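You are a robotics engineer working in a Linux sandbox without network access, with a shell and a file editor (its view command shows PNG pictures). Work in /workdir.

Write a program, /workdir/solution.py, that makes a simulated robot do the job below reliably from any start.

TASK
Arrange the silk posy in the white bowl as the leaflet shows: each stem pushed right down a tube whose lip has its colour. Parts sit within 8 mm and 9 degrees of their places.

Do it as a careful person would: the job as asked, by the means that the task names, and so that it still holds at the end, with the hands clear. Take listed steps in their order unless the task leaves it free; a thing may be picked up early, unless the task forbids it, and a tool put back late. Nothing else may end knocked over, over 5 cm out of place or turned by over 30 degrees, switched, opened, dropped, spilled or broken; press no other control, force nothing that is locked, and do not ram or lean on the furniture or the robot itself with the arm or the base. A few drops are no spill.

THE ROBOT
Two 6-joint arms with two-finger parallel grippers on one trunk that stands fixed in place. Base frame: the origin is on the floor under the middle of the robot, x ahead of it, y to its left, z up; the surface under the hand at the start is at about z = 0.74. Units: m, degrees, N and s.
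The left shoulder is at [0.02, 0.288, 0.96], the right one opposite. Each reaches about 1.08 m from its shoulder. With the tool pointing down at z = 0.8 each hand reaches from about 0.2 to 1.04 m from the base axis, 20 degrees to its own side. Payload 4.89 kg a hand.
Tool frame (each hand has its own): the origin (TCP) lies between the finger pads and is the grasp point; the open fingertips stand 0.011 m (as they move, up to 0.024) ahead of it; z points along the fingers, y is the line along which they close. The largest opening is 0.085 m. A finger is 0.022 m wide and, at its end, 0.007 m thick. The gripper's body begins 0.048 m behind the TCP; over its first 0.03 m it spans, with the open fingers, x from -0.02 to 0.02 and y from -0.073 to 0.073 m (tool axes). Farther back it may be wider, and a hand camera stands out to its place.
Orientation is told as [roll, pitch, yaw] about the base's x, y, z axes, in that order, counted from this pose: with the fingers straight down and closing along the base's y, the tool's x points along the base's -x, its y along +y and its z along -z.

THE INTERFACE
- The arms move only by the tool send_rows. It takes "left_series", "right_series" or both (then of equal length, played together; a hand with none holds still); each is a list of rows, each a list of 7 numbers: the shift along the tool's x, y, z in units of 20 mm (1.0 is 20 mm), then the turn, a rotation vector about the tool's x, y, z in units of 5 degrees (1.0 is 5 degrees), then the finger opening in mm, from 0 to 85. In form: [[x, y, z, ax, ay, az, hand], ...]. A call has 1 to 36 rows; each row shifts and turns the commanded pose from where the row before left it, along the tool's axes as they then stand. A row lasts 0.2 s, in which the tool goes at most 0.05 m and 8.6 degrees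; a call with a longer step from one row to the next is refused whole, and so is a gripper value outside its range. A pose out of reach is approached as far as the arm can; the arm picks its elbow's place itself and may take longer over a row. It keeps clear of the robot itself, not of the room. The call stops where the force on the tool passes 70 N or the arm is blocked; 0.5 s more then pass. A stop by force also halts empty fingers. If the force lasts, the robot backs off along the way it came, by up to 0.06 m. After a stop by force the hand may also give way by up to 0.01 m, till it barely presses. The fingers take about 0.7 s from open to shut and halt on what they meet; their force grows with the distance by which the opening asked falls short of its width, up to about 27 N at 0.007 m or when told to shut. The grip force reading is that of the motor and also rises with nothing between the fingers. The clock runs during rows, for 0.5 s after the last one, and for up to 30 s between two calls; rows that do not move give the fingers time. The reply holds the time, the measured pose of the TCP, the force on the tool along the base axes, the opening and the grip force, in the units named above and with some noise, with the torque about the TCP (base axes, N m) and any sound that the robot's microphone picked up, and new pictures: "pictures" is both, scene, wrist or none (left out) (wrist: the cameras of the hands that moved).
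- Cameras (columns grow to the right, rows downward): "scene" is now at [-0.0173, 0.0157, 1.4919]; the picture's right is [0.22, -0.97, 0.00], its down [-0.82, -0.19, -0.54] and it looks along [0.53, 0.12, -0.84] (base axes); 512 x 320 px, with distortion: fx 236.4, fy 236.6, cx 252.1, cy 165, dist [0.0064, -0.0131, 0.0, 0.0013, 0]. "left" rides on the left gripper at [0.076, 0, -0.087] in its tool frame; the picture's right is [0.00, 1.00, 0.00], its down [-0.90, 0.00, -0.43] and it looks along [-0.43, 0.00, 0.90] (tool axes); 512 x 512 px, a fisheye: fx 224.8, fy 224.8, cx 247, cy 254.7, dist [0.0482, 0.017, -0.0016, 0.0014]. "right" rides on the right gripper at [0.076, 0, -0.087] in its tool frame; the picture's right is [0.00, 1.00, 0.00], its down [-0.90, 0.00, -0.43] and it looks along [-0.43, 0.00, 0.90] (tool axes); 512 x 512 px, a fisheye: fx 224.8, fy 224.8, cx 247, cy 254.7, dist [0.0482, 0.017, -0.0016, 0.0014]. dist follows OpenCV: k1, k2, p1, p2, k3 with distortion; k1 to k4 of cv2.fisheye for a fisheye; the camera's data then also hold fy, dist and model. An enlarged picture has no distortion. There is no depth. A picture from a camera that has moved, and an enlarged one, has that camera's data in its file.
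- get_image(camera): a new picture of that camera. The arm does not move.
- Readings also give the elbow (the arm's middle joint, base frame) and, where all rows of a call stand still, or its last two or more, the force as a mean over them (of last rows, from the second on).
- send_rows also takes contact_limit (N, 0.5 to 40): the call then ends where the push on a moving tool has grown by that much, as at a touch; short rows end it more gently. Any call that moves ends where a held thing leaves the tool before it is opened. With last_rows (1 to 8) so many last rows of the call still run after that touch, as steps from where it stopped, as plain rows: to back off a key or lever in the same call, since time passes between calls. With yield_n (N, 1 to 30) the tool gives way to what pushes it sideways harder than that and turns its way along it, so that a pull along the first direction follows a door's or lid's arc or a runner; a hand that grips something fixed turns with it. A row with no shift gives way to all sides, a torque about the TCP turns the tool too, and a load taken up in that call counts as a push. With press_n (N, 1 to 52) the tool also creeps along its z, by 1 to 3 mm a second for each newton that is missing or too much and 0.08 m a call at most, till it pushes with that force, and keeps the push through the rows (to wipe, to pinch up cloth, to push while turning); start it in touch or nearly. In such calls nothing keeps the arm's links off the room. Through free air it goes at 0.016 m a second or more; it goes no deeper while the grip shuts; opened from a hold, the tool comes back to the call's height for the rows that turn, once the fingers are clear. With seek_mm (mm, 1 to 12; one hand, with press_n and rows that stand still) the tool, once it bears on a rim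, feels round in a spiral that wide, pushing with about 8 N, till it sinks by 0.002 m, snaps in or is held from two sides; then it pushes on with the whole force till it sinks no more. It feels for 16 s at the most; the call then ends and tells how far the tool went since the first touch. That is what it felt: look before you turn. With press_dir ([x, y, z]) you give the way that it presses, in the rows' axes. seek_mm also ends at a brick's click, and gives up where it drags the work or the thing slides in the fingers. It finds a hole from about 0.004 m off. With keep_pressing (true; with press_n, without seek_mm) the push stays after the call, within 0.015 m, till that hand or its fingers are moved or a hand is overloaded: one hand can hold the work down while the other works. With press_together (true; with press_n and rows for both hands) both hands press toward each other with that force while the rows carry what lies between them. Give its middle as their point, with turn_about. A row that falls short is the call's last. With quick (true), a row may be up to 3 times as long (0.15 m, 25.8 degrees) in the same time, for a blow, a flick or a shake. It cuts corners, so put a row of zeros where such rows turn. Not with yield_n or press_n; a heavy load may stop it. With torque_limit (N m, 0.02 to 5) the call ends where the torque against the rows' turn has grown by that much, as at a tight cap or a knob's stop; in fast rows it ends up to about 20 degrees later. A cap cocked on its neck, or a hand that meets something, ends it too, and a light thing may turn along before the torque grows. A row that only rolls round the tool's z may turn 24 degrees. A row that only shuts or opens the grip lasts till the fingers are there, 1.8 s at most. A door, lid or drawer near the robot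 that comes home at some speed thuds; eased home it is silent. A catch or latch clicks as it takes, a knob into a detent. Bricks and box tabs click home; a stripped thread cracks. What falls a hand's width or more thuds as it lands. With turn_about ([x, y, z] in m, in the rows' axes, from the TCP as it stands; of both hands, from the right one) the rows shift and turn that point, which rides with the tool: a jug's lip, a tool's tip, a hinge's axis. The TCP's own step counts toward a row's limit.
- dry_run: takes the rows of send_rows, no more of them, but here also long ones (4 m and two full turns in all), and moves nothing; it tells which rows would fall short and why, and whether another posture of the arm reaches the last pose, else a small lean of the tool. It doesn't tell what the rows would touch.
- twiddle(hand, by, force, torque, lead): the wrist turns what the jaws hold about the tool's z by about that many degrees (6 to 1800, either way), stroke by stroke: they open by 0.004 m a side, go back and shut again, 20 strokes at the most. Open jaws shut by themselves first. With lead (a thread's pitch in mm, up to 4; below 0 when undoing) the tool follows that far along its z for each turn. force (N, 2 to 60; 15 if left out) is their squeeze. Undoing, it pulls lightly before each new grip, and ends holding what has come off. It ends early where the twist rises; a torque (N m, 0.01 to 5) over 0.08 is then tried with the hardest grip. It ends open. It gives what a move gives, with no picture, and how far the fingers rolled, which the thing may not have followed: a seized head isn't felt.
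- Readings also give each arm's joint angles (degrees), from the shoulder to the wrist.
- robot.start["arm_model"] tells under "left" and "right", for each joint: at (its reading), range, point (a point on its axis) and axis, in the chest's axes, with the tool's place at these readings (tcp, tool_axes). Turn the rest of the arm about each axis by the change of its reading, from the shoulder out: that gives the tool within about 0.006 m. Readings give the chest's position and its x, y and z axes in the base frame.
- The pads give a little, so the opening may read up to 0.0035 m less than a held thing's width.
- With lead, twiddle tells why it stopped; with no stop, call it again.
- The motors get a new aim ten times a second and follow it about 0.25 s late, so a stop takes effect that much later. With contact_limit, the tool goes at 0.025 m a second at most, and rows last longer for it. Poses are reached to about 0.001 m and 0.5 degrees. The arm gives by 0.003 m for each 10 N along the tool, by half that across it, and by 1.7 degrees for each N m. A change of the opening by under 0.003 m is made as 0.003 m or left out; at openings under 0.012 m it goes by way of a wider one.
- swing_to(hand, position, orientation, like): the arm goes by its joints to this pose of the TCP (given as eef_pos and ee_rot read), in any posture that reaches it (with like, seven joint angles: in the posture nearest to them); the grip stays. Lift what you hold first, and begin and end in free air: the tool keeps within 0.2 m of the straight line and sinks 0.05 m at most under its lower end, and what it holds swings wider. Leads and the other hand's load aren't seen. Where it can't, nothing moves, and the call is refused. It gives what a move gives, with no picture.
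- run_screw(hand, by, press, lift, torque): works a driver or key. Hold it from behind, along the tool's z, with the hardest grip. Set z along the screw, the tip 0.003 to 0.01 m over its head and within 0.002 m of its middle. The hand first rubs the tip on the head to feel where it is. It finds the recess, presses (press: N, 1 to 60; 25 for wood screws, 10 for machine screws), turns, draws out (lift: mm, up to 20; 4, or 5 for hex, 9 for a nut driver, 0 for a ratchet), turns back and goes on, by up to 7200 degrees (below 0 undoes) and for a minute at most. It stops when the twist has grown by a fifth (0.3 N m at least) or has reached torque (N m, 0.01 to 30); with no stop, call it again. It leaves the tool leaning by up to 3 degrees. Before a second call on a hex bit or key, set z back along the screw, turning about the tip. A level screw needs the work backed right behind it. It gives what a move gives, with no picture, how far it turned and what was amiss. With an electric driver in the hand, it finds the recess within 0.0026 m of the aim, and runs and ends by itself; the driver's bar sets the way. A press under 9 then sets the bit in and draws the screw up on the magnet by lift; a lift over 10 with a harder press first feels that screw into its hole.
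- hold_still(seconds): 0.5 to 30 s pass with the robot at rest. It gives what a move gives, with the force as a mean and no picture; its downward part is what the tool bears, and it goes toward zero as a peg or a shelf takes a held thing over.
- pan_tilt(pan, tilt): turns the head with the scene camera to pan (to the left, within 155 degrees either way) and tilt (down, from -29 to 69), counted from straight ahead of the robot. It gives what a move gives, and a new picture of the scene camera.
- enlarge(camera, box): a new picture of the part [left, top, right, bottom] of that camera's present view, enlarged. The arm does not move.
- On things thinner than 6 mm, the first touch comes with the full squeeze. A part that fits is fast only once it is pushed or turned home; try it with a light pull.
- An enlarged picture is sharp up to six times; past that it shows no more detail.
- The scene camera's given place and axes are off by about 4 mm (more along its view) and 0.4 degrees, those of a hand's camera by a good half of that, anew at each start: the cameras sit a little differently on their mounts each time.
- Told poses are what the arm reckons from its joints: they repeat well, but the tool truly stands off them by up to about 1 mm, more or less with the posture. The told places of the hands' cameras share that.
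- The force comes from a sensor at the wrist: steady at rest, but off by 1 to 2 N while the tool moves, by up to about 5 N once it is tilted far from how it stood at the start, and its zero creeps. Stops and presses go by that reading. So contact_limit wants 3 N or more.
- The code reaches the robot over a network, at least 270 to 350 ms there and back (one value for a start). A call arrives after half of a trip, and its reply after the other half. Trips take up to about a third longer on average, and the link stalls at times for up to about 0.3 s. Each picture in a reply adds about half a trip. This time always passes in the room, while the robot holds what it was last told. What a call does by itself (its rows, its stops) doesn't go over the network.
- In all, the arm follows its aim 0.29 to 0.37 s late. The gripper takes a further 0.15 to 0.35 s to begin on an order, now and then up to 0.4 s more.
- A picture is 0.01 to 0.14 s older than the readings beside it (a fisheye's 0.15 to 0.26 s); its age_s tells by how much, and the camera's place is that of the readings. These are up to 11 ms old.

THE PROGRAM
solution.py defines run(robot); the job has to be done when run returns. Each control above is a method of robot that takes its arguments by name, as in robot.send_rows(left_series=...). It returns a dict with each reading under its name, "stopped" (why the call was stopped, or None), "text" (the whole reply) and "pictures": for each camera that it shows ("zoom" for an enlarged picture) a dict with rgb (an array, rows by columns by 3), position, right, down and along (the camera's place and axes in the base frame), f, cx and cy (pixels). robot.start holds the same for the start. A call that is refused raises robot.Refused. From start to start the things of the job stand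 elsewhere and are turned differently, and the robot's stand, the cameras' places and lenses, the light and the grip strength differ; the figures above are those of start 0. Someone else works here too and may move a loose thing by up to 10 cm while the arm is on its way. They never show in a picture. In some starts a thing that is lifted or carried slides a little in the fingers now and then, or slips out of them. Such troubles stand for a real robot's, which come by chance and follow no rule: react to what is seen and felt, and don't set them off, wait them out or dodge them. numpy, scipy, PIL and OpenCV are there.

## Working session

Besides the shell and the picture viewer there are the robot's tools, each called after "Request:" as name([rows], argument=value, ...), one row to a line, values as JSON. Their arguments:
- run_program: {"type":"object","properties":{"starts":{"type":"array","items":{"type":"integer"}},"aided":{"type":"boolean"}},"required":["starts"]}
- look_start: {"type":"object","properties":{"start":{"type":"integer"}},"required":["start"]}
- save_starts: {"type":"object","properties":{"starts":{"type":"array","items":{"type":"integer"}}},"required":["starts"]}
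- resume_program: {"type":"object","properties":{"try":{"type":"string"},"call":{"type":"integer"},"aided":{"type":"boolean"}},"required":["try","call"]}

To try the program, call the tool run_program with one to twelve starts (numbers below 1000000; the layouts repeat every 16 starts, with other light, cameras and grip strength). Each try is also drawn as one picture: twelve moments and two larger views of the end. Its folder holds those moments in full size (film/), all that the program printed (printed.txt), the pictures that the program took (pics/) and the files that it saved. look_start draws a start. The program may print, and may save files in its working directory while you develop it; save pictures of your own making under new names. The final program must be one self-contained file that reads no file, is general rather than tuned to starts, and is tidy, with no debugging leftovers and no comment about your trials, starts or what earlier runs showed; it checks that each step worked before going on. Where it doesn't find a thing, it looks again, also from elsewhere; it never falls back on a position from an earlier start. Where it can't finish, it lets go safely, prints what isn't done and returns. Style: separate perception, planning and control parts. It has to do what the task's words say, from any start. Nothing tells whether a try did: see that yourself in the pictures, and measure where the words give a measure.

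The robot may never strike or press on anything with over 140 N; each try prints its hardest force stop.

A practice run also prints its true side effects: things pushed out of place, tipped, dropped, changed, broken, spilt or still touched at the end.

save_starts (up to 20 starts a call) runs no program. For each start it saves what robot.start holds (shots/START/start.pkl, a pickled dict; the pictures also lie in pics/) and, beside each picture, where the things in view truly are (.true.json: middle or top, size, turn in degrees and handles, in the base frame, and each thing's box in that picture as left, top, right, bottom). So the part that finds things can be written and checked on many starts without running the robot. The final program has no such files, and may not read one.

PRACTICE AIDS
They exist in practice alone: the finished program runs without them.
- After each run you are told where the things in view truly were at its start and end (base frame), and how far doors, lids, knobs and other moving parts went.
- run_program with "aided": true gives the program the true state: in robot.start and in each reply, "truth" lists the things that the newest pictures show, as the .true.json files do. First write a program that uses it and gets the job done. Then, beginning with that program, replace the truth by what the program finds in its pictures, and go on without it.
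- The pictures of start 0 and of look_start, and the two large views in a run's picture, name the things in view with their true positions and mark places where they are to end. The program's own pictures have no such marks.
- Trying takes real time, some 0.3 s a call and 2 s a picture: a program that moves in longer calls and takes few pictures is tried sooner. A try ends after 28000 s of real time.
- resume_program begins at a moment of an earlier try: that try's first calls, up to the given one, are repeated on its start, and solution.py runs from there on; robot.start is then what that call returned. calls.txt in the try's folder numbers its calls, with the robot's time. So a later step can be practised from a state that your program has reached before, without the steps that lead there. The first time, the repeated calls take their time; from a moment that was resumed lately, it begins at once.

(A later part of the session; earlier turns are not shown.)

```bash
cd /workdir && cat src/c_planning.py
```

```text
# =============================================================================
# Planning
# =============================================================================

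CAMERA_PLACE = np.array([0.076, 0, -0.087])  # in the tool's axes
CAMERA_AXES = frame([-0.43, 0, 0.9], Y)
CAMERA_SIGHT = unit([-0.12, 0, 1])           # where it sees well past the fingers
APPROACH = 0.07                              # from so far back the hand comes straight on
LIFT = 0.16                                  # so far it carries a stem straight off
WIDE = 0.085                                 # the largest opening
RELEASE = 0.014                              # by so much the fingers open to let go
HOVER = 0.014                                # of the tip over the lip, before it goes in
AWKWARD = 6.5                                # the cost of a grip that is better avoided
ROLLS = np.arange(0, 360, 10)


class Kinematics:
    """The joint angles and the links of one arm, for poses of its tool."""

    def __init__(self, model, chest):
        moving = [0, 1, 3, 4, 5, 6]
        points, axes, self.readings, self.limits = (np.array(model[k])[moving] for k in ("point", "axis", "at", "range"))
        tool = pose(np.array(model["tool_axes"]).T, model["tcp"] + chest)
        points, fingers, side = points + chest, tool[:3, 2], axes[1]
        self.base = points[0]
        self.upper, self.fore = length(np.cross(np.diff(points[1:4], axis=0), side))
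        self.hand = (tool[:3, 3] - points[4]) @ fingers
        wrist = tool[:3, 3] - self.hand * fingers
        self.link, self.offset = length(wrist - points[4]), (wrist - self.base) @ side
        self.signs = np.sign(dot(axes, np.array([UP, side, side, side, np.cross(fingers, side), fingers])))
        self.zero = self.solve(tool)[0]

    def solve(self, poses):
        """The arm's angles, and the places of its elbow, the end of its forearm and its wrist joints."""
        x, y, z, place = np.moveaxis(poses[..., :3, :], -1, 0)
        wrist = place - self.hand * z - self.base
        bearing = np.arctan2(wrist[..., 1], wrist[..., 0]) - np.arcsin(np.clip(self.offset / length(wrist[..., :2]), -1, 1))
        out = heading(np.degrees(bearing))
        side = np.cross(UP, out)
        link = unit(np.cross(z, side))
        end = wrist - self.link * link - self.offset * side
        bend = np.arccos(np.clip((dot(end, end) - self.upper ** 2 - self.fore ** 2) / (2 * self.upper * self.fore), -1, 1))
        lean = (np.arctan2(dot(end, out), end[..., 2])
                - np.arctan2(self.fore * np.sin(bend), self.upper + self.fore * np.cos(bend)))
        angles = [bearing, lean, bend, np.pi / 2 - np.arctan2(link[..., 2], dot(link, out)) - lean - bend,
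                  np.arcsin(np.clip(dot(z, side), -1, 1)), np.arctan2(dot(y, link), -dot(x, link))]
        elbow = self.upper * (out * np.sin(lean)[..., None] + UP * np.cos(lean)[..., None])
        return np.degrees(np.stack(angles, -1)), self.base + np.stack([elbow, end, end + self.offset * side, wrist], -2)

    def joints(self, poses):
        joints = self.readings + self.signs * (self.solve(poses)[0] - self.zero)
        joints[..., 5] = (joints[..., 5] + 180) % 360 - 180
        return joints

    def slack(self, poses):
        """By about how many degrees the arm keeps off its limits and its singular postures."""
        angles, places = self.solve(poses)
        joints = self.joints(poses)
        return np.min([np.minimum(joints - self.limits[:, 0], self.limits[:, 1] - joints).min(-1) - 4,
                       angles[..., 2] - 14, 68 - np.abs(angles[..., 4]),
                       400 * (length((places[..., 3, :] - self.base)[..., :2]) - 0.18)], 0)

    def strain(self, poses):
        """The cost of a pose for the arm."""
        slack = self.slack(poses)
        return np.where(slack > 0, ramp(slack, 15, 0) ** 2 + (tilt(poses) / 45) ** 2, np.inf)

    def spheres(self, poses):
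        """Spheres round the forearm and the wrist."""
        elbow, end, link, wrist = np.moveaxis(self.solve(poses)[1], -2, 0)
        centres = [end + (elbow - end) * share for share in (0, 0.2, 0.4, 0.6, 0.8, 1)] + [link, wrist]
        centres += [backed(poses, distance)[..., :3, 3] for distance in (0.15, 0.19)]
        return np.stack(centres, -2), np.array([0.07] * 8 + [0.05] * 2)

    def between(self, start, goal, stride=0.04):
        """Poses on a straight way, with the last joint turning evenly inside its range."""
        first, last = self.joints(np.array([start, goal]))[:, 5]
        count = int(length(goal[:3, 3] - start[:3, 3]) / stride) + 1
        while True:
            share = np.linspace(0, 1, count + 1)
            blend = start + (goal - start) * share[:, None, None]
            poses = pose(frame(blend[:, :3, 2], X + 0.3 * UP), blend[:, :3, 3])
            roll = self.signs[5] * (first + (last - first) * share - self.joints(poses)[:, 5])
            poses = poses @ pose(turn(UP, roll[:, None]), np.zeros(3))
            largest = np.degrees(Rotation.from_matrix((np.linalg.inv(poses[:-1]) @ poses[1:])[:, :3, :3]).magnitude().max())
            if largest < 8 or count > 90:
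                return poses
            count = int(count * largest / 8) + 1


@cache
def hand_points(gap):
    """Points all over the outside of the hand, in the tool's axes."""
    points = []
    for low, high in hand_boxes(gap):
        counts = np.ceil((high - low) / (0.011 if high[2] > 0 else 0.027)).astype(int) + 1
        box = grid(*map(np.linspace, low, high, counts)).reshape(-1, 3)
        points.append(box[box_distance(box, low, high) > -1e-6])
    return np.vstack(points)


class Obstacles:
    """The fixed things of a scene together with some stems, and with another arm if one is given."""

    def __init__(self, scene, stems=(), arm=None, solid=True):
        self.scene, self.solid = scene, solid
        parts = [spheres_of(stems)]
        if solid and scene.clutter is not None:
            parts.append((scene.clutter + 0.04 * UP, np.full(len(scene.clutter), 0.03)))
        if arm:
            points = carried(arm.pose, hand_points(arm.gap))
            parts += [arm.kinematics.spheres(arm.pose), (points, np.full(len(points), 0.004))]
        self.centres, self.radii = (np.concatenate(part) for part in zip(*parts))

    def solid_distance(self, points, table=True):
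        if not self.solid:
            return np.ones(points.shape[:-1])
        scene, height = self.scene, points[..., 2]
        distances = [np.maximum(points[..., 0] - 0.15, height - 0.88)] + [height - TABLE] * table
        for block in scene.blocks:
            top = np.array([BLOCK_HALF, BLOCK_HALF, BLOCK_TOP - TABLE])
            distances.append(box_distance(block.local(points), -top, top))
        if scene.leaflet:
            local = scene.leaflet.local(points)
            distances.append(np.max([local @ LEAFLET_FACE, np.abs(local[..., 1]) - LEAFLET_WIDTH / 2, height - LEAFLET_TOP], 0))
        if scene.bowl:
            radius = length((points - scene.bowl.centre)[..., :2])
            flare = np.interp(height, [TABLE, 0.755, 0.775, BOWL_RIM], [0.058, 0.072, 0.08, BOWL_RADIUS])
            distances.append(np.maximum(radius - flare, height - 0.819))
        return np.min(distances, 0)

    def near(self, points, reach):
        low, high = points.reshape(-1, 3).min(0), points.reshape(-1, 3).max(0)
        keep = box_distance(self.centres, low, high) < reach + self.radii
        return self.centres[keep], self.radii[keep]

    def room_for_spheres(self, centres, radii, table=True):
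        """The least distance from each set of spheres to the obstacles."""
        others, sizes = self.near(centres, 0.07 + radii.max())
        apart = (length(centres[..., None, :] - others) - sizes).min(-1, initial=1)
        return (np.minimum(self.solid_distance(centres, table), apart) - radii).min(-1)

    def room_for_hand(self, poses, gap, approach=0.0):
        """The least distance from the hand to the obstacles, also while it comes on from behind."""
        points = carried(poses, hand_points(gap))
        centres, radii = self.near(points, 0.03 + approach)
        local, room = within(poses, centres), self.solid_distance(points).min(-1)
        for low, high in hand_boxes(gap):
            room = np.minimum(room, (box_distance(local, low - approach * UP, high) - radii).min(-1, initial=1))
        return room

    def room_for_arm(self, arm, poses, gap, approach=0.0):
        links = self.room_for_spheres(*arm.kinematics.spheres(poses))
        return np.minimum(self.room_for_hand(poses, gap, approach), links - 0.005)


def crowding(room, least, enough):
    """The cost of a clearance: nothing where it is enough, 4 at the least that will do."""
    return np.where(room >= least, 4 * ramp(room, enough, least) ** 2, np.inf)


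def cheapest(costs, surcharge, batch=100):
    """The index and the cost of the best choice. Surcharges are dear to compute, so they are asked
    for only while they can still matter."""
    order, best = np.argsort(costs), (None, np.inf)
    for start in range(0, np.isfinite(costs).sum(), batch):
        part = order[start:start + batch]
        if costs[part[0]] >= best[1]:
            break
        totals = costs[part] + surcharge(part)
        if totals.min() < best[1]:
            best = part[totals.argmin()], totals.min()
    return best


# ----- ways and viewpoints ---------------------------------------------------

def plan_way(arm, goal, obstacles):
    """The corners of a free way to the goal, or None."""
    def room(poses):
        result = obstacles.room_for_arm(arm, poses, arm.gap)
        if arm.held:
            centres, radii = arm.held.spheres()
            result = np.minimum(result, obstacles.room_for_spheres(carried(poses, centres), radii))
        return result

    def along(corners):
        return np.vstack([arm.kinematics.between(a, b, 0.025) for a, b in zip([arm.pose] + corners, corners)])

    def surcharge(part):
        poses = along(ways[part[0]])
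        if arm.kinematics.slack(poses).min() < min(0, slack_at_ends - 1):
            return np.inf
        return crowding(room(poses).min(), min(0.008, room_at_ends - 0.003), room_at_ends - 0.002)

    ends = np.array([arm.pose, goal])
    room_at_ends, slack_at_ends = min(room(ends).min(), 0.03), arm.kinematics.slack(ends).min()
    straight, ways = along([goal]), [[goal]]
    for height, pull, shares in product((0.93, 0.99, 1.05, 1.11, 1.18), (0, 0.12), product((0, 0.3), (0.7, 1))):
        corners = straight[np.round(np.array(shares) * (len(straight) - 1)).astype(int)]
        inward = unit((arm.rest - corners)[:, :3, 3] * [1, 1, 0])
        corners = shifted(corners, UP * np.maximum(height - corners[:, 2:3, 3], 0) + pull * inward)
        ways.append([corner for corner in corners if length((ends - corner)[:, :3, 3]).min() > 0.005] + [goal])
    lengths = [length(np.diff(np.array([arm.pose] + way)[:, :3, 3], axis=0)).sum() + 0.1 * len(way) for way in ways]
    index, _ = cheapest(2 * np.array(lengths), surcharge, 1)
    return None if index is None else ways[index]


def plan_viewpoint(arm, target, sight, obstacles, after, distances=(0.23, 0.28, 0.34)):
    """A pose from which the arm's camera looks at the target in that direction, or None."""
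    axes = frame(sight, heading(ROLLS[::2])) @ frame(CAMERA_SIGHT, X).T
    poses = np.vstack([pose(axes, target - sight * distance - axes @ CAMERA_PLACE) for distance in distances])
    roll = np.abs(arm.kinematics.joints(poses)[:, 5] - arm.kinematics.joints(after)[5])
    costs = arm.kinematics.strain(poses) + roll / 150 + np.repeat(distances, len(axes)) * 15
    index, _ = cheapest(costs, lambda part: crowding(obstacles.room_for_arm(arm, poses[part], WIDE), 0.02, 0.04), 20)
    return None if index is None else poses[index]


def plan_looks(arm, stem, obstacles):
    """Up to three viewpoints that show a loose stem well, from different sides."""
    line = stem.at(np.linspace(0, stem.kind.length, 8))
    target, lean = line.mean(0), 0.75 if stem.is_upright else 0.5
    sights = [-UP] + [unit(lean * heading(bearing) - UP) for bearing in range(0, 360, 45)]
    rays = line[:, None] - np.array(sights)[:, None, None] * np.arange(0.012, 0.2, 0.008)[:, None]
    seen = (obstacles.room_for_spheres(rays, np.zeros(1)) > 0).mean(1)
    across = unit(np.cross(sights, stem.axis))
    merit, looks = seen + 0.01 * np.cross(sights, stem.axis)[:, 2] ** 2, []
    while len(looks) < 3 and merit.max() > 0.02:
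        index = merit.argmax()
        look = plan_viewpoint(arm, target, sights[index], obstacles, looks[-1] if looks else arm.pose)
        merit[index] = 0
        if look is not None:
            looks.append(look)
            merit = np.minimum(merit, seen * (0.1 + angle_between(across, across[index]) / 60))
    return looks


# ----- gripping a stem -------------------------------------------------------

@dataclass
class Grip:
    """How a hand is to take a stem."""
    arm: object
    stem: Stem
    pose: np.ndarray
    gap: float               # the opening with which it comes
    cost: float = 0.0
    lift: np.ndarray = None  # the direction in which it leaves


def hold(kind, place, slant, depth):
    """A stem in the tool's axes: the fingers hold it at that place, at that depth and at that angle."""
    to_tip = X * np.sin(np.radians(slant)) + UP * np.cos(np.radians(slant))
    return Stem(kind, UP * depth + to_tip * place, -to_tip)


def head_hold(kind, slant=None):
    return hold(kind, kind.head, kind.slant if slant is None else slant, 0.01)


def place_held(held):
    """The place along a held stem that lies between the fingertips."""
    return (0.012 * UP - held.tip) @ held.axis


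def is_by_head(held):
    return place_held(held) > held.kind.bare


def frame_of(stem):
    return pose(frame(stem.axis, np.cross(stem.axis, UP + 0.001 * X)), stem.tip)


def tool_poses(held, stem, rolls=ROLLS):
    """The poses of the tool, rolled about the stem, in which what it holds lies where the stem does."""
    rolled = frame_of(stem) @ pose(turn(UP, rolls[:, None]), np.zeros(3))
    return rolled @ np.linalg.inv(pose(frame(held.axis, Y), held.tip))


def grip_choices(kind):
    """All holds of a kind of stem, each with its opening and its cost."""
    for slant, spare in product((12, 20, 28, 38, 50, 60, 72, 82, 98, -20, -38, -60, -82, -98), (0.02, 0.009)):
        cost = abs(slant - kind.slant) / 12 + (spare < 0.02) * 1.5
        yield head_hold(kind, slant), kind.width + spare, cost
    best = kind.head - (0.05 if kind is LEAF else 0.06)
    for place, slant, depth, gap in product(np.arange(kind.bare - 0.013, 0.008, -0.01),
                                            (58, 70, 82, 94, 106, -58, -70, -82, -94, -106),
                                            (0.013, 0.016, 0.0185, 0.0205, 0.0225), (0.02, 0.014, 0.01)):
        beside_head = (kind.head - place) * np.sin(np.radians(abs(slant))) - kind.width / 2
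        if beside_head > 0.012:
            in_the_way = abs(slant) < 80 and not (slant == 70 and kind.head - place > 0.058)
            cost = (((place - best) / 0.025) ** 2 + 0.4 * (slant < 0) + 2.5 * in_the_way
                    + ((depth - 0.013) / 0.008) ** 2 + ((0.02 - gap) / 0.008) ** 2)
            yield hold(kind, place, slant, depth), gap, cost


@cache
def grip_table(kind):
    """The tool's poses in a stem's own axes for all holds and rolls, with their openings and costs."""
    holds, gaps, costs = zip(*grip_choices(kind))
    stem = Stem(kind, np.zeros(3), X)
    poses = np.linalg.inv(frame_of(stem)) @ np.vstack([tool_poses(held, stem) for held in holds])
    return poses, np.repeat(gaps, len(ROLLS)), np.repeat(costs, len(ROLLS))


def plan_lift(grip, fixed, loose):
    """The direction in which the stem comes away most freely, and the cost of that."""
    steps = np.concatenate([np.arange(0, 0.03, 0.003), np.linspace(0.03, LIFT, 12)])
    centres, radii = grip.stem.spheres()
    ways = [grip.stem.axis] if grip.stem.is_upright else [UP] + [
        unit(UP + slope * heading(bearing)) for slope in (0.45, 1.1) for bearing in range(0, 360, 30)]

    def cost(index):
        shifts = steps[:, None] * ways[index]
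        poses, total = shifted(grip.pose, shifts), 0
        for obstacles, weight in ((fixed, 2500), (loose, 1200)):
            for room in (obstacles.room_for_spheres(centres + shifts[:, None], radii),
                         obstacles.room_for_hand(poses, grip.gap)):
                total += weight * max(min(room[0], 0.003) - room.min() - 0.0005, 0)
        return total + (np.inf if grip.arm.kinematics.slack(poses[-1]) < -2 else 0)

    index, total = cheapest(angle_between(np.array(ways), ways[0]) / 40, lambda part: [cost(i) for i in part], 1)
    return ways[index or 0], total


def plan_grip(arm, stem, scene, neighbours, tubes=()):
    """The best grip of a loose stem among its neighbours, once those tubes are filled too; or None."""
    poses, gaps, costs = grip_table(stem.kind)
    poses = frame_of(stem) @ poses
    lowest = (poses[:, 2, 3] + 0.0245 * poses[:, 2, 2] - 0.011 * np.abs(poses[:, 2, 0])
              - (gaps / 2 + 0.007) * np.abs(poses[:, 2, 1]))
    keep = (tilt(poses) < 55) & (lowest > TABLE + 0.0005)
    poses, gaps = poses[keep], gaps[keep]
    costs = costs[keep] + arm.kinematics.strain(poses) + (tilt(poses) / 45) ** 2
    costs[arm.kinematics.slack(backed(poses, APPROACH)) < 0] = np.inf
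    fixed = Obstacles(scene, scene.posy(tubes) + [other for other in neighbours if other.is_upright])
    loose = Obstacles(scene, neighbours, solid=False)

    def surcharge(part):
        result = np.zeros(len(part))
        for gap in set(gaps[part]):
            same = poses[part][gaps[part] == gap]
            firm, soft = fixed.room_for_arm(arm, same, gap, APPROACH), loose.room_for_hand(same, gap, APPROACH)
            result[gaps[part] == gap] = crowding(firm, 0.0005, 0.0035) + 800 * np.maximum(0.003 - soft, 0)
        return result

    index, cost = cheapest(costs, surcharge)
    if index is None:
        return None
    grip = Grip(arm, stem, poses[index], gaps[index])
    grip.lift, lifting = plan_lift(grip, fixed, loose)
    grip.cost = cost + lifting
    return grip if np.isfinite(grip.cost) else None


def plan_job(arms, scene):
    """The grip of the stem that is to be taken next, or None. That is one of the kind whose turn it
    is, unless another one has to be put out of the way first."""
    def best_grip(stem, alone=False, tubes=()):
        neighbours = [] if alone else [other for other in scene.loose if other is not stem]
        grips = [grip for arm in arms if (grip := plan_grip(arm, stem, scene, neighbours, tubes))]
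        for grip in grips:
            passed_on = not is_by_head(stem.moved(np.linalg.inv(grip.pose)))
            grip.cost += 3 * (stem.kind is kind and not able[arms.index(grip.arm) - passed_on])
        return min(grips, key=lambda grip: grip.cost + length(stem.head - grip.arm.kinematics.base), default=None)

    def cost(grip):
        return grip.cost if grip else np.inf

    def gets_shut_in(stem):
        if length(stem.at(np.linspace(0, stem.kind.length, 5))[:, :2] - scene.bowl.centre[:2]).min() > 0.19:
            return False
        later = cost(best_grip(stem, True, scene.free_tubes(kind)))
        return later > AWKWARD and later > cost(best_grip(stem, True)) + 1.5

    def apart(a, b):
        return length(a.spheres()[0][:, None] - b.spheres()[0]).min()

    kind = scene.next_kind()
    able = [plan_insertion(arm, head_hold(kind), scene) is not None for arm in arms]
    wanted = [stem for stem in scene.loose if gets_shut_in(stem)] or [s for s in scene.loose if s.kind is kind]
    best = min(map(best_grip, wanted), key=cost, default=None)
    if cost(best) > AWKWARD:
        hemmed = [stem for stem in wanted if cost(best_grip(stem, True)) < cost(best) - 2]
        for stem, other in sorted(product(hemmed, scene.loose), key=lambda pair: apart(*pair)):
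            if other not in wanted and apart(stem, other) < 0.1 and cost(grip := best_grip(other)) < cost(best) - 2:
                return grip
    return best


# ----- handing over, putting in and putting down -----------------------------

def plan_meeting(holder, helper, scene):
    """Poses in which the holder shows its stem and the helper looks at it from the side, or None.
    From there the helper can take the head, if the holder has the stick."""
    held, kind, by_head = holder.held, holder.held.kind, is_by_head(holder.held)
    side = np.sign((holder if by_head else helper).kinematics.base[1])
    view = hold(kind, kind.head - 0.06, 90, 0.02) if by_head else head_hold(kind, 38)
    now, choices, costs = held.moved(holder.pose).head, [], []
    for x, y, z, lean, quarter in product((0.44, 0.52), np.arange(-0.18, 0.5, 0.06), (0.91, 0.97, 1.03), (35, 50), (90, -90)):
        head, axis = np.array([x, y, z]), turn(X, -side * lean) @ UP
        stem = Stem(kind, head - axis * kind.head, axis)
        showing, near = tool_poses(held, stem), tool_poses(view, stem, ROLLS + quarter)
        poses = [showing, backed(near, 0.09)]
        if not by_head:
            poses += [backed(showing, 0.09), tool_poses(head_hold(kind), stem, ROLLS + quarter)]
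        choices.append(np.stack(poses, 1))
        over_bowl = ramp(length(stem.at(0.06)[:2] - scene.bowl.centre[:2]), 0.24, 0.12)
        far = ramp(max(length(head - arm.kinematics.base) for arm in (holder, helper)), 0.85, 1.05)
        costs.append(np.full(len(ROLLS), 2 * length(head - now) + 5 * z - 3 * x + 3 * over_bowl + 2 * far))
    choices, costs, arms = np.vstack(choices), np.concatenate(costs), [holder, helper] * 2
    for arm, poses in zip(arms, np.swapaxes(choices, 0, 1)):
        costs += arm.kinematics.strain(poses) * 2 / choices.shape[1]
    obstacles = Obstacles(scene, scene.posy() + scene.loose)
    centres, radii = held.spheres()

    def surcharge(part):
        rooms = [obstacles.room_for_arm(arm, poses, WIDE) for arm, poses in zip(arms, np.swapaxes(choices[part], 0, 1))]
        rooms.append(obstacles.room_for_spheres(carried(choices[part, 0], centres), radii))
        return crowding(np.min(rooms, 0), 0.015, 0.04)

    index, _ = cheapest(costs, surcharge, 20)
    return None if index is None else choices[index, :2]


def plan_take(taker, giver, scene):
    """The grip by the head of the stem that the giver holds by the stick, or None."""
    stem = giver.held.moved(giver.pose)
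    kind, gap = stem.kind, stem.kind.width + 0.022
    poses = tool_poses(head_hold(kind), stem)
    costs = (taker.kinematics.strain(poses) + taker.kinematics.strain(backed(poses, APPROACH))
             + (angle_between(poses[:, :3, 1], taker.pose[:3, 1]) / 30) ** 2)
    obstacles = Obstacles(scene, scene.posy() + scene.loose, giver)

    def surcharge(part):
        rooms = [obstacles.room_for_arm(taker, poses[part], opening, APPROACH) for opening in (gap, kind.width)]
        return crowding(np.min(rooms, 0), 0.001, 0.006)

    index, _ = cheapest(costs, surcharge)
    return None if index is None else Grip(taker, stem, poses[index], gap)


def plan_insertion(arm, held, scene):
    """A free tube for a stem that is held like that, and the tool's roll about it there; or None.
    The tubes that are farthest from the other arm come first."""
    kind = held.kind
    obstacles, rolls, options = Obstacles(scene, scene.posy() + scene.loose), np.arange(0, 360, 5), []
    for tube in scene.free_tubes(kind):
        seated = scene.bowl.seated(tube)
        poses = tool_poses(held, seated, rolls)
        above = shifted(poses, seated.axis * (TUBE_DEPTH + HOVER))
        ends = [poses, above, shifted(above, UP * 0.04), backed(poses, APPROACH)]
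        room = np.minimum(obstacles.room_for_arm(arm, poses, kind.width + RELEASE, APPROACH),
                          obstacles.room_for_arm(arm, above, kind.width))
        wraps = np.ptp([arm.kinematics.joints(end)[:, 5] for end in ends], axis=0) > 90
        lip = scene.bowl.tube(tube)[0]
        sight = np.linspace(lip, carried(above, CAMERA_PLACE[None])[:, 0], 25, axis=1)[:, 4:]
        costs = (np.max([arm.kinematics.strain(end) for end in ends], 0) + crowding(room, 0.001, 0.008)
                 + (obstacles.room_for_spheres(sight, np.zeros(1)) < 0.002) - 12 * length(lip - arm.kinematics.base * [1, -1, 1]))
        options += [(cost, tube, roll) for cost, roll in zip(costs[~wraps], rolls[~wraps]) if np.isfinite(cost)]
    return min(options)[1:] if options else None


def plan_put_down(arm, scene):
    """A pose in which the held stem lies at a free place of the table, or None."""
    held, kind = arm.held, arm.held.kind
    inside = ndimage.binary_erosion(scene.table, iterations=12)
    heads = np.repeat(CELLS[::8, ::8][inside[::8, ::8]], 12, 0) + UP * kind.width / 2
    rise = (kind.width / 2 - STICK_RADIUS) / kind.head
    axes = unit(heading(np.arange(len(heads)) * 30.0) + UP * rise)
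    line = heads[:, None] - axes[:, None] * np.linspace(0, kind.head, 5)[:, None]
    costs = (3 * length(heads - held.moved(arm.pose).head) + 3 * ramp(np.abs(heads[:, 1]), 0.3, 0.5)
             + crowding(length(line - scene.bowl.centre).min(1), 0.17, 0.24)
             + np.where(inside[cell_of(line)].all(1), 0, np.inf))
    obstacles, chosen = Obstacles(scene, scene.posy(range(len(TUBES))) + scene.loose), {}

    def surcharge(part):
        total = crowding(obstacles.room_for_spheres(line[part], np.zeros(1), table=False), 0.03, 0.07)
        for i, index in enumerate(part):
            if np.isfinite(total[i]):
                poses = tool_poses(held, Stem(kind, line[index, -1], axes[index]))
                poses = poses[tilt(poses) < tilt(poses).min() + 12]
                fingertips = carried(poses, hand_points(arm.gap + RELEASE))[..., 2].min(1)
                poses = shifted(poses, UP * np.maximum(TABLE + 0.004 - fingertips, 0.003)[:, None])
                cost = (arm.kinematics.strain(poses) + arm.kinematics.strain(shifted(poses, UP * APPROACH))
                        + crowding(obstacles.room_for_arm(arm, poses, arm.gap + RELEASE, APPROACH), 0.002, 0.004))
                total[i] += cost.min()
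                chosen[index] = poses[cost.argmin()]
        return total

    return chosen.get(cheapest(costs, surcharge)[0])
```

```bash
cd /workdir && cat dev.py mock.py; cat runs/009_start4/dev.txt | cut -c1-190 | head -150
```

```text
import glob,pickle,time,sys
for f in sorted(glob.glob('/workdir/src/[a-d]_*.py')): exec(compile(open(f).read(),f,'exec'))
def load(s):
    log=pickle.load(open(f'/workdir/data/survey{s}.pkl','rb')); cams={k:Camera() for k in ('left','right')}
    for k in cams: cams[k].cast=colour_cast([r['pictures']['zoom'] for n,r in log if n=='survey' and r['side']==k])
    V={'survey':[],'calib':[]}
    for n,r in log:
        v=View(r['pictures']['zoom'],cams[r['side']]); v.rgb=r['pictures']['zoom']['rgb']; v.side=r['side']; V[n].append(v)
    truth={}
    for n,r in log:
        for t in r['truth']: truth[(t['name'],tuple(t['centre']))]=t
    return V['survey'],V['calib'],cams,list(truth.values())
def loadc(s):
    S,C,cams,T=load(s); b,c,_=pickle.load(open('/workdir/data/calib.pkl','rb'))[s]
    for k in cams: cams[k].shift,cams[k].twist=c[k]
    for v in S+C: v.remount()
    return S,C,Bowl(**b),T
COL={LEAF:(0,255,0),LAVENDER:(255,0,200),CREAM:(0,255,255),PINK:(255,160,255),RED:(0,0,255)}
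def draw(v,stems,scale=1):
    im=cv2.resize(v.rgb[...,::-1],None,fx=scale,fy=scale,interpolation=cv2.INTER_CUBIC)
    for st in stems:
        uv=np.round(((v.project(st.at(np.array([0,st.kind.bare,st.kind.head,st.kind.length])))+.5)*scale-.5)*16).astype(int)
        if np.abs(uv).max()>3e4*scale: continue
        cv2.line(im,tuple(uv[0]),tuple(uv[3]),COL[st.kind],1,cv2.LINE_AA,4)
        for p in uv: cv2.circle(im,tuple(p),24,(255,255,255),-1,cv2.LINE_AA,4)
        cv2.putText(im,f'{st.score:.2f}',tuple(uv[2]//16+[8,-8]),0,.4,(255,255,0))
    return im
def scene_of(s):
    d=pickle.load(open(f'/workdir/data/scene{s}.pkl','rb'))
    sc=Scene(Bowl(**d['bowl']),Placed(**d['leaflet']),[Placed(**b) for b in d['blocks']],[Stem(KINDS[k],t,a,c) for k,t,a,c in d['stems']])
    sc.table=d["table"]; sc.clutter=d.get("clutter")
    return sc,d
def topmap(sc,wood=None,k=600):
    W,H=int(1.4*k),int(.8*k); px=lambda p:(int((.84-p[1])*k),int((.96-p[0])*k))
    im=np.zeros((H,W,3),np.uint8)
    if wood is not None: im[:]=cv2.resize((wood[::-1,::-1]*70).astype(np.uint8),(W,H))[...,None]
    for b in sc.blocks: cv2.polylines(im,[np.array([px(b.centre+heading(b.yaw+45+a)*BLOCK_HALF*2**.5) for a in (0,90,180,270)])],True,(80,160,220))
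    cv2.circle(im,px(sc.bowl.centre),int(k*BOWL_RADIUS),(255,255,255))
    l=sc.leaflet; cv2.line(im,px(l.centre+heading(l.yaw+90)*.213),px(l.centre-heading(l.yaw+90)*.213),(255,255,255))
    for st in sc.loose+[sc.bowl.seated(i) for i in sc.filled]:
        for c,r in zip(*st.spheres()): cv2.circle(im,px(c),max(1,int(r*k)),COL[st.kind],1)
        if st.tip[2]>.756 or (st.head[2]>.772 and not st.is_upright): cv2.putText(im,f'{(st.tip[2]-TABLE)*1000:.0f}/{(st.head[2]-TABLE)*1000:.0f}',px(st.head),0,.35,(255,255,0))
    return im
class FakeArm:
    def __init__(s,st,side):
        s.side=side; s.kinematics=Kinematics(st['arm_model'][side],np.array(st['chest position'])); s.gap=.085; s.held=None
        s.rest=pose(frame(-UP,-X),[.45,.62 if side=='left' else -.55,1.08]); s.pose=s.rest
def arms_of(s):
    st=pickle.load(open(f'/workdir/shots/{s}/start.pkl','rb')); return [FakeArm(st,k) for k in ('left','right')]
import dev
from dev import *
class Mock:
    class Refused(Exception): pass
    def __init__(s,n):
        s.start=pickle.load(open(f'/workdir/shots/{n}/start.pkl','rb')); s.rep={k:v for k,v in s.start.items() if k.startswith(('left','right'))}; s.t=0; s.n=0; s.gap={'left':.085,'right':.085}
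    def send_rows(s,**k):
        s.n+=1; side='left' if 'left_series' in k else 'right'; rows=np.array(k[side+'_series']); a=s.F.arms[side=='right']; P=a.pose.copy(); stopped=None
        assert len(rows)<=36 and length(rows[:,:3]).max()*.02<=.05 and length(rows[:,3:6]).max()*5<=8.6 and 0<=rows[0,6]<=85,rows
        for r in rows:
            P=P@pose(Rotation.from_rotvec(r[3:6]*5,degrees=True).as_matrix(),r[:3]*.02); s.t+=.2 if 'contact_limit' not in k else max(.2,length(r[:3])*.02/.025)
            if a.held and 'contact_limit' in k and min(length(a.held.moved(P).tip-s.F.scene.bowl.seated(i).tip) for i in range(17))<.001: stopped='touch'; break
        s.t+=.8; s.rep[side+'_eef_pos']=P[:3,3].round(4); s.rep[side+'_ee_rot']=Rotation.from_matrix(P[:3,:3]@np.diag([-1,1,-1.])).as_euler('xyz',degrees=True).round(1)
        g=rows[0,6]/1000
        if g>0: s.gap[side]=g
        elif not a.held and s.gap[side]>0.005: s.gap[side]=.0044 if s.gap[side]<.021 else s.grip.stem.kind.width
        s.rep[side+'_finger_gap']=s.gap[side]; return dict(s.rep,stopped=stopped,t=s.t)
    def enlarge(s,camera,box):
        s.n+=1; s.t+=.5; assert 0<=min(box) and max(box)<=512,box
        a=s.F.arms[camera=='right']; R=a.pose[:3,:3]@CAMERA_AXES
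        return dict(pictures=dict(zoom=dict(rgb=np.zeros((512,512,3),np.uint8),position=carried(a.pose,CAMERA_PLACE[None])[0],right=R[:,0],down=R[:,1],along=R[:,2],f=400,cx=256,cy=400)))
def go(n):
    m=Mock(n); F=m.F=Florist(m); sc,d=scene_of(n); t0=time.time(); first=[1]
    def stock():
        F.survey()
        if first: F.scene=sc; first.pop()
    F.take_stock=stock; old=F.grip
    def grip(g): m.grip=g; old(g)
    F.grip=grip
    dev.measure_stem=lambda v,x,sc:x; dev.measure_held=lambda v,x:x; dev.refine_bowl=lambda v,b:b; dev.colour_cast=lambda p:np.zeros(2); dev.has_shifted=lambda *a:False; dev.is_seated=lambda *a:True
    F.arrange(); print(n,'filled',len(F.scene.filled),'robot t',round(m.t),'calls',m.n,'cpu',round(time.time()-t0))
if __name__=='__main__':
    for n in map(int,sys.argv[1:]): go(n)
[  43   82.7]   bowl ([-0.6, -0.2], np.float64(-0.0)) [0, 1, 11, 15, 0, 0, 0, 8, 11, 17, 5, 0]
[  43   82.7] STOCK [  0.5958   0.1164 -42.1378] blocks 2 leaf 0.77 leaf 0.73 leaf 0.67 leaf 0.66 lave 0.54 lave 0.52 lave 0.50 lave 0.49 crea 0.72 crea 0.69 crea 0.68 crea 0.63 pink 0.71 pi
[  50  104.7]   stem leaf sprig [0.348 0.078 0.763] score 0.84 dtip [0.6, -0.3, -2.5] dhead [-0.2, 0.2, -7.7] z [2.3, 15.0] truth-me [1.4, 3.1, -0.4] along -0.4
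[  50  104.7]   stem cream rose [0.445 0.166 0.764] score 0.81 dtip [-0.4, 0.7, -5.6] dhead [-0.5, -0.1, -5.7] z [-0.2, 18.0] truth-me [1.0, 0.2, 0.9] along 1.1
[  50  104.7] GRIP right leaf sprig [0.348 0.078 0.755] pl 50.9 sl 82.0 side -0.0 at [-0.9, -0.0, 18.4] score 0.67 gap 0.02 cost 0.7 tilt 0
[  53  114.0]   feel right left 0.6 [0.1, -0.9, 0.2] 0.0202
[  54  116.2]   got 0.0043
[  55  119.0]   feel right left 0.3 [0.0, -0.8, -1.1] 0.0043
[  61  131.4]   held score 0.80 dtip [0.0, -1.4, 1.7] dhead [-0.9, -1.9, 2.2] truth-me [1.7, 3.0, -2.6] along 0.5
[  61  131.4]   hold right pl 50.9 sl 82.0 side 0.6 at [-0.6, 1.5, 16.4] score 0.80 gap 0.0043
[  61  131.4] GRIP left leaf sprig [ 0.519 -0.181  0.912] pl 93.4 sl 38.0 side -0.0 at [1.0, -0.0, 11.2] score 0.80 gap 0.057999999999999996 cost 0.0 tilt 42
[  64  139.5]   feel left left 1.0 [0.6, -0.3, 2.6] 0.0583
[  65  141.7]   got 0.0374
[  70  149.2]   held score 0.81 dtip [7.7, -7.3, 14.0] dhead [-0.8, 2.8, -1.2] truth-me [1.3, 1.4, -2.4] along -0.1
[  70  149.2]   hold left pl 92.4 sl 39.1 side 12.5 at [0.7, 2.3, 12.1] score 0.81 gap 0.0374
[  71  155.2] INSERT left (1, np.int64(165))
[  74  160.5]   bowl ([0.4, 0.1], np.float64(-0.1)) [17]
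[  76  167.2]   feel left left 1.4 [0.5, 1.7, 0.3] 0.0335
[  77  170.4]    stop: stopped in row 11 (left hand): the force on the tool changed by as much as was asked; the  [0.4, 1.9, -0.2] [0.1, -0.6, -0.4]
[  77  170.4]   feel left left 5.0 [0.4, 1.9, -0.2] 0.0335
[  80  175.2]   inserted True 1
[  87  189.7]   stem leaf sprig [ 0.549 -0.337  0.759] score 0.85 dtip [-1.1, 0.0, 0.0] dhead [-0.8, -0.3, -2.2] z [2.3, 16.3] truth-me [1.3, 3.2, -1.3] along 0.4
[  87  189.7] GRIP right leaf sprig [ 0.549 -0.338  0.756] pl 50.9 sl 82.0 side -0.0 at [-0.9, 0.0, 18.4] score 0.66 gap 0.02 cost 0.5 tilt 0
[  90  197.5]   feel right left 0.6 [-0.7, -1.3, 0.6] 0.0202
[  91  199.7]   got 0.0043
[  92  202.5]   feel right left 0.8 [0.3, -0.3, 0.2] 0.0043
[  95  215.3] PRINT Looking again: the left hand has not reached its goal: None.
[  95  215.3] PUT DOWN right
[  98  228.6]   feel right left 1.1 [0.7, -0.8, -0.1] 0.0043
[ 126  274.7]   bowl ([0.2, 0.1], np.float64(-0.1)) [0, 1, 11, 15, 0, 0, 0, 8, 11, 17, 6, 0]
[ 126  274.7] STOCK [  0.5958   0.1164 -42.0334] blocks 2 leaf 0.78 leaf 0.74 leaf 0.65 lave 0.53 lave 0.52 lave 0.51 lave 0.50 crea 0.76 crea 0.71 crea 0.67 crea 0.62 pink 0.73 pink 0.69 pi
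[ 132  290.8]   stem leaf sprig [ 0.668 -0.24   0.754] score 0.85 dtip [2.7, -1.6, 0.0] dhead [3.0, -1.9, 3.0] z [2.3, 17.2] truth-me [-1.6, -1.5, -1.9] along 0.3
[ 132  290.8] GRIP right leaf sprig [ 0.671 -0.242  0.757] pl 50.9 sl 82.0 side -0.0 at [-0.9, 0.0, 18.4] score 0.65 gap 0.02 cost 0.5 tilt 1
[ 135  303.3]   feel right left 0.8 [-0.3, -0.3, -0.9] 0.0194
[ 136  305.3]   got 0.0043
[ 137  308.2]   feel right left 0.5 [-0.6, -0.4, -0.2] 0.0043
[ 142  319.1]   held score 0.83 dtip [0.5, -0.6, 1.0] dhead [-2.2, -0.2, 0.5] truth-me [-2.3, 0.1, -0.8] along -0.4
[ 142  319.1]   hold right pl 49.9 sl 83.3 side 0.9 at [-0.7, 1.6, 18.1] score 0.83 gap 0.0043
[ 142  319.1] GRIP left leaf sprig [ 0.518 -0.18   0.91 ] pl 93.4 sl 38.0 side 0.0 at [1.0, 0.0, 11.2] score 0.83 gap 0.057999999999999996 cost 0.0 tilt 42
[ 145  327.1]   feel left left 0.3 [1.3, -0.8, 2.7] 0.058
[ 146  329.4]   got 0.0382
[ 151  336.3]   held score 0.87 dtip [-1.2, -0.3, -1.5] dhead [-0.1, 0.4, -2.4] truth-me [-2.2, -0.3, 0.0] along -0.2
[ 151  336.3]   hold left pl 94.7 sl 38.9 side 0.2 at [0.3, 2.2, 11.8] score 0.87 gap 0.0382
[ 152  342.3] INSERT left (0, np.int64(180))
[ 155  348.1]   bowl ([0.4, 0.5], np.float64(-0.1)) [16]
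[ 157  355.1]   feel left left 0.2 [0.3, -0.3, 1.1] 0.0374
[ 158  358.1]    stop: stopped in row 10 (left hand): the force on the tool changed by as much as was asked; the  [2.0, -0.1, 0.9] [-0.5, -1.0, -0.2]
[ 158  358.1]   feel left left 4.4 [2.0, -0.1, 0.9] 0.0374
[ 161  362.7]   inserted True 2
[ 168  377.8]   stem leaf sprig [0.369 0.405 0.752] score 0.85 dtip [0.7, 3.3, 0.0] dhead [1.4, 3.6, 3.3] z [2.3, 15.4] truth-me [1.6, -1.4, -0.7] along 1.1
[ 168  377.8] GRIP left leaf sprig [0.371 0.409 0.755] pl 50.9 sl 82.0 side 0.0 at [-0.9, 0.0, 18.4] score 0.78 gap 0.02 cost 0.8 tilt 0
[ 171  389.1]    stop: stopped in row 7 (left hand): the force on the tool changed by as much as was asked; the c [0.8, 0.0, 1.7] [-0.3, -0.2, -0.2]
[ 171  389.1]   feel left left 25.8 [0.8, 0.0, 1.7] 0.0202
[ 172  390.9] PRINT Looking again: the left hand has not got the leaf sprig.
[ 197  429.6]   bowl ([0.2, 0.3], np.float64(-0.1)) [0, 1, 11, 15, 0, 0, 0, 8, 11, 17, 5, 0]
[ 197  429.6] STOCK [  0.5959   0.1165 -42.2031] blocks 2 leaf 0.77 leaf 0.74 lave 0.53 lave 0.52 lave 0.50 lave 0.49 crea 0.76 crea 0.72 crea 0.68 crea 0.61 pink 0.73 pink 0.70 pink 0.66 pi
[ 204  449.5]   stem leaf sprig [0.388 0.433 0.752] score 0.85 dtip [-0.1, 2.5, 0.0] dhead [0.6, 3.2, 5.7] z [2.3, 17.4] truth-me [2.0, -1.2, -2.0] along 0.5
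[ 204  449.5] GRIP left leaf sprig [0.388 0.436 0.757] pl 50.9 sl 82.0 side -0.0 at [-0.9, 0.0, 18.4] score 0.77 gap 0.02 cost 0.6 tilt 1
[ 207  457.7]   feel left left 0.2 [0.7, -0.4, 1.0] 0.0205
[ 208  459.7]   got 0.0043
[ 209  462.5]   feel left left 0.2 [1.1, -0.3, 0.6] 0.0043
[ 214  472.8]   held score 0.75 dtip [-0.3, 0.3, -0.6] dhead [1.8, -0.9, -2.1] truth-me [-0.4, -1.1, -0.1] along 0.8
[ 214  472.8]   hold left pl 51.5 sl 82.6 side 1.8 at [-0.9, 1.4, 19.0] score 0.75 gap 0.0043
[ 214  472.8] GRIP right leaf sprig [0.523 0.3   0.907] pl 93.4 sl 38.0 side -0.0 at [1.0, -0.0, 11.2] score 0.75 gap 0.057999999999999996 cost 0.0 tilt 49
[ 217  480.8]   feel right left 0.6 [1.4, -0.5, -1.5] 0.0583
[ 218  483.0]   got 0.0374
[ 223  489.8]   held score 0.88 dtip [-0.2, -1.4, -4.1] dhead [-2.8, -1.1, -3.6] truth-me [1.6, -1.9, -0.9] along 0.9
[ 223  489.8]   hold right pl 94.3 sl 36.6 side -0.2 at [2.1, -4.2, 10.5] score 0.88 gap 0.0374
[ 224  495.4] INSERT right (3, np.int64(195))
[ 227  501.2]   bowl ([0.1, -0.1], np.float64(0.2)) [17]
[ 229  506.4]    stop: stopped in row 10 (right hand): the force on the tool changed by as much as was asked; the [0.8, -0.3, 0.6] [-0.8, 0.1, -0.6]
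[ 229  506.4]   feel right left 17.7 [-0.8, 0.1, -0.6] 0.0371
[ 231  510.6]   inserted False 2
[ 235  518.2]   held score 0.86 dtip [2.4, -3.5, -0.4] dhead [2.0, -2.9, 0.4] truth-me [-3.0, 0.9, -0.2] along -0.8
[ 235  518.2]   hold right pl 91.8 sl 36.5 side -0.9 at [2.8, -1.9, 9.9] score 0.86 gap 0.0371
[ 236  524.0] INSERT right (3, np.int64(195))
[ 239  528.7]   bowl ([0.0, 0.0], np.float64(0.1)) [17]
[ 241  535.7]   feel right left 1.3 [-1.3, -1.4, 0.2] 0.0371
[ 242  538.4]    stop: stopped in row 9 (right hand): the force on the tool changed by as much as was asked; the  [0.7, -0.1, 0.8] [-1.2, -1.5, 0.4]
[ 242  538.4]   feel right left 5.4 [-1.2, -1.5, 0.4] 0.0371
[ 245  543.1]   inserted True 3
[ 251  553.6]   stem leaf sprig [0.375 0.295 0.753] score 0.82 dtip [0.1, 2.9, 0.0] dhead [0.5, 3.3, 3.1] z [2.3, 16.2] truth-me [1.8, 0.0, -1.2] along -0.5
[ 251  553.6] GRIP right leaf sprig [0.376 0.299 0.756] pl 51.5 sl 82.0 side 0.0 at [-1.4, -0.0, 22.3] score 0.74 gap 0.014 cost 2.6 tilt 20
[ 252  556.2] PRINT Looking again: the right hand has not reached its goal: None.
[ 278  597.9]   bowl ([0.3, 0.1], np.float64(-0.1)) [0, 1, 11, 15, 0, 0, 0, 7, 10, 17, 5, 0]
[ 278  597.9] STOCK [  0.5959   0.1164 -42.0649] blocks 2 leaf 0.74 lave 0.53 lave 0.53 lave 0.50 lave 0.50 crea 0.75 crea 0.73 crea 0.67 crea 0.63 pink 0.74 pink 0.69 pink 0.66 pink 0.63 re
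[ 279  609.5] PRINT Looking again: the right hand has not reached its goal: None.
[ 305  650.9]   bowl ([0.2, 0.1], np.float64(-0.2)) [0, 1, 11, 15, 0, 0, 0, 7, 11, 17, 4, 0]
[ 305  650.9] STOCK [  0.5958   0.1163 -42.0481] blocks 2 leaf 0.75 lave 0.53 lave 0.53 lave 0.50 lave 0.50 crea 0.76 crea 0.72 crea 0.68 crea 0.63 pink 0.74 pink 0.69 pink 0.65 pink 0.63 re
[ 306  662.4] PRINT Looking again: the right hand has not reached its goal: None.
[ 332  703.9]   bowl ([0.2, 0.3], np.float64(0.1)) [0, 1, 11, 15, 0, 0, 0, 7, 10, 17, 4, 0]
[ 332  703.9] STOCK [  0.596    0.1164 -42.0741] blocks 2 leaf 0.74 lave 0.53 lave 0.52 lave 0.51 lave 0.50 crea 0.76 crea 0.72 crea 0.68 crea 0.61 pink 0.73 pink 0.69 pink 0.66 pink 0.63 re
[ 333  716.4] PRINT Looking again: the right hand has not reached its goal: None.
[ 334  722.2] PRINT Looking again: the right hand has not reached its goal: None.
[ 359  757.5]   bowl ([0.2, -0.1], np.float64(-0.0)) [0, 1, 11, 15, 0, 0, 0, 7, 11, 17, 4, 0]
[ 359  757.5] STOCK [  0.5958   0.1162 -42.073 ] blocks 2 leaf 0.74 lave 0.54 lave 0.52 lave 0.50 lave 0.50 crea 0.77 crea 0.73 crea 0.68 crea 0.62 pink 0.73 pink 0.70 pink 0.66 pink 0.62 re
[ 366  779.5]   stem leaf sprig [0.375 0.296 0.751] score 0.66 dtip [-0.6, 2.9, 0.0] dhead [-0.6, 3.5, 5.0] z [2.3, 15.8] truth-me [2.8, -0.4, -1.0] along -0.1
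[ 366  779.5]   stem lavender stem [0.44  0.342 0.843] score 0.72 dtip [1.7, 2.1, 0.0] dhead [1.2, 0.5, -0.0] z [8.0, 103.0] truth-me [0.0, 0.3, 0.5] along 0.5
[ 366  779.5] GRIP left lavender stem [0.441 0.343 0.843] pl 93.4 sl 38.0 side 0.0 at [1.0, -0.0, 11.2] score 0.54 gap 0.035 cost 1.3 tilt 36
[ 371  791.5]   feel left left 1.2 [3.5, -1.2, 3.9] 0.0349
[ 372  793.7]   got 0.0151
[ 373  796.5]   feel left left 0.8 [3.5, -1.3, 3.2] 0.0151
[ 374  798.9] PUT DOWN left
[ 377  814.2]   feel left left 1.3 [-3.4, 0.9, -2.2] 0.0151
[ 387  834.6]   stem leaf sprig [0.374 0.299 0.756] score 0.86 dtip [0.5, -0.0, 0.0] dhead [1.1, 0.2, 1.8] z [2.3, 17.6] truth-me [1.9, -0.5, -2.1] along -0.1
[ 387  834.6] GRIP left leaf sprig [0.376 0.299 0.758] pl 50.9 sl 82.0 side 0.0 at [-0.9, 0.0, 18.4] score 0.74 gap 0.02 cost 0.7 tilt 1
[ 390  842.7]   feel left left 1.0 [0.6, -0.3, 0.9] 0.0194
[ 391  845.0]   got 0.0043
[ 392  848.0]   feel left left 0.6 [0.3, -0.3, -0.3] 0.0043
[ 397  858.4]   held score 0.74 dtip [0.5, 0.4, -0.9] dhead [2.6, -1.3, -3.1] truth-me [-0.3, -2.1, -0.0] along 1.6
[ 397  858.4]   hold left pl 52.1 sl 83.1 side 2.1 at [-0.8, 1.5, 18.7] score 0.74 gap 0.0043
[ 397  858.4] GRIP right leaf sprig [0.442 0.298 0.907] pl 93.4 sl 38.0 side 0.0 at [1.0, 0.0, 11.2] score 0.74 gap 0.057999999999999996 cost 0.0 tilt 37
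[ 400  866.3]   feel right left 0.3 [1.2, -0.9, -0.8] 0.058
[ 401  868.5]   got 0.0374
[ 406  875.5]   held score 0.83 dtip [-0.3, -2.4, -1.6] dhead [-3.4, -1.3, -0.2] truth-me [2.1, -1.0, -1.1] along 0.0
[ 406  875.5]   hold right pl 92.3 sl 36.0 side -0.6 at [2.4, -2.9, 10.3] score 0.83 gap 0.0374
[ 407  881.1] INSERT right (2, np.int64(180))
[ 410  889.3]   bowl ([0.2, -0.1], np.float64(0.1)) [16]
[ 412  894.4]    stop: stopped in row 10 (right hand): the force on the tool changed by as much as was asked; the [0.6, -1.0, 0.2] [-0.5, -0.6, -0.8]
[ 412  894.4]   feel right left 22.3 [-0.5, -0.6, -0.8] 0.0374
[ 414  898.3]   inserted False 3
[ 418  908.9]   held score 0.81 dtip [1.1, 1.0, 0.4] dhead [0.0, 0.9, 0.3] truth-me [1.6, -0.7, -1.1] along -0.2
[ 418  908.9]   hold right pl 92.7 sl 35.5 side -1.0 at [2.7, -2.2, 10.1] score 0.81 gap 0.0374
[ 419  914.7] INSERT right (2, np.int64(180))
[ 422  922.7]   bowl ([0.0, 0.3], np.float64(0.0)) [16]
[ 424  929.5]   feel right left 1.2 [-0.7, 0.5, 2.0] 0.0374
[ 425  932.3]    stop: stopped in row 10 (right hand): the force on the tool changed by as much as was asked; the [0.2, -0.4, 0.1] [-0.7, 1.1, 0.3]
[ 425  932.3]   feel right left 5.0 [-0.7, 1.1, 0.3] 0.0374
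[ 428  936.9]   inserted True 4
[ 436  952.2]   stem lavender stem [ 0.704 -0.176  0.769] score 0.45 dtip [-12.3, 8.4, 14.5] dhead [-15.5, 23.2, -16.9] z [38.6, 12.3] truth-me [-2.6, 9.1, -14.1] along 3.1
[ 436  952.2] GRIP right lavender stem [ 0.689 -0.152  0.752] pl 34.7 sl 106.0 side -0.0 at [0.3, -0.0, 12.9] score 0.54 gap 0.02 cost 0.4 tilt 19
[ 440  968.4]   feel right left 0.5 [-0.2, -1.2, -0.3] 0.0202
[ 443  974.7] PRINT Looking again: the right hand has not got the lavender stem.
[ 469 1015.7]   bowl ([0.3, 0.2], np.float64(-0.2)) [0, 1, 10, 15, 0, 0, 0, 7, 11, 17, 5, 0]
[ 469 1015.7] STOCK [  0.5959   0.1163 -42.0156] blocks 2 lave 0.58 lave 0.52 lave 0.49 lave 0.49 crea 0.75 crea 0.70 crea 0.68 crea 0.62 pink 0.73 pink 0.69 pink 0.66 pink 0.63 red  0.69
[ 476 1037.0]   stem lavender stem [0.514 0.494 0.843] score 0.72 dtip [-3.0, 1.2, 0.0] dhead [-0.7, 0.7, 0.1] z [8.0, 103.0] truth-me [0.0, 0.4, 0.5] along 0.5
[ 476 1037.0] GRIP left lavender stem [0.513 0.495 0.843] pl 93.4 sl 38.0 side 0.0 at [1.0, 0.0, 11.2] score 0.52 gap 0.035 cost 1.3 tilt 36
[ 479 1048.4]   feel left left 1.0 [-2.8, 1.0, -2.6] 0.0353
[ 480 1050.7]   got 0.0151
[ 481 1053.6]   feel left left 0.8 [-2.7, 1.3, -3.4] 0.0151
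[ 486 1065.1]   held score 0.81 dtip [-0.5, 0.6, -0.7] dhead [-0.7, 0.1, -0.0] truth-me [0.2, 0.0, -0.5] along -0.3
[ 486 1065.1]   hold left pl 94.4 sl 38.1 side 0.5 at [0.4, 0.4, 11.7] score 0.81 gap 0.0151
[ 487 1071.5] INSERT left (4, np.int64(180))
[ 492 1081.1]   bowl ([0.0, 0.3], np.float64(-0.1)) [17]
[ 494 1087.9]   feel left left 1.2 [0.1, -0.5, 0.8] 0.0151
[ 495 1090.8]    stop: stopped in row 10 (left hand): the force on the tool changed by as much as was asked; the  [1.1, 0.1, 1.2] [-1.3, -1.2, 0.1]
[ 495 1090.8]   feel left left 5.0 [1.1, 0.1, 1.2] 0.0151
[ 498 1095.4]   inserted True 5
[ 505 1111.6]   stem lavender stem [ 0.443 -0.247  0.841] score 0.70 dtip [3.9, 5.7, 2.0] dhead [-0.1, 0.9, 1.8] z [8.0, 102.8] truth-me [-1.9, -1.0, 0.6] along 0.8
[ 505 1111.6] GRIP right lavender stem [ 0.443 -0.246  0.843] pl 93.4 sl 38.0 side 0.0 at [1.0, -0.0, 11.2] score 0.49 gap 0.035 cost 1.1 tilt 34
```

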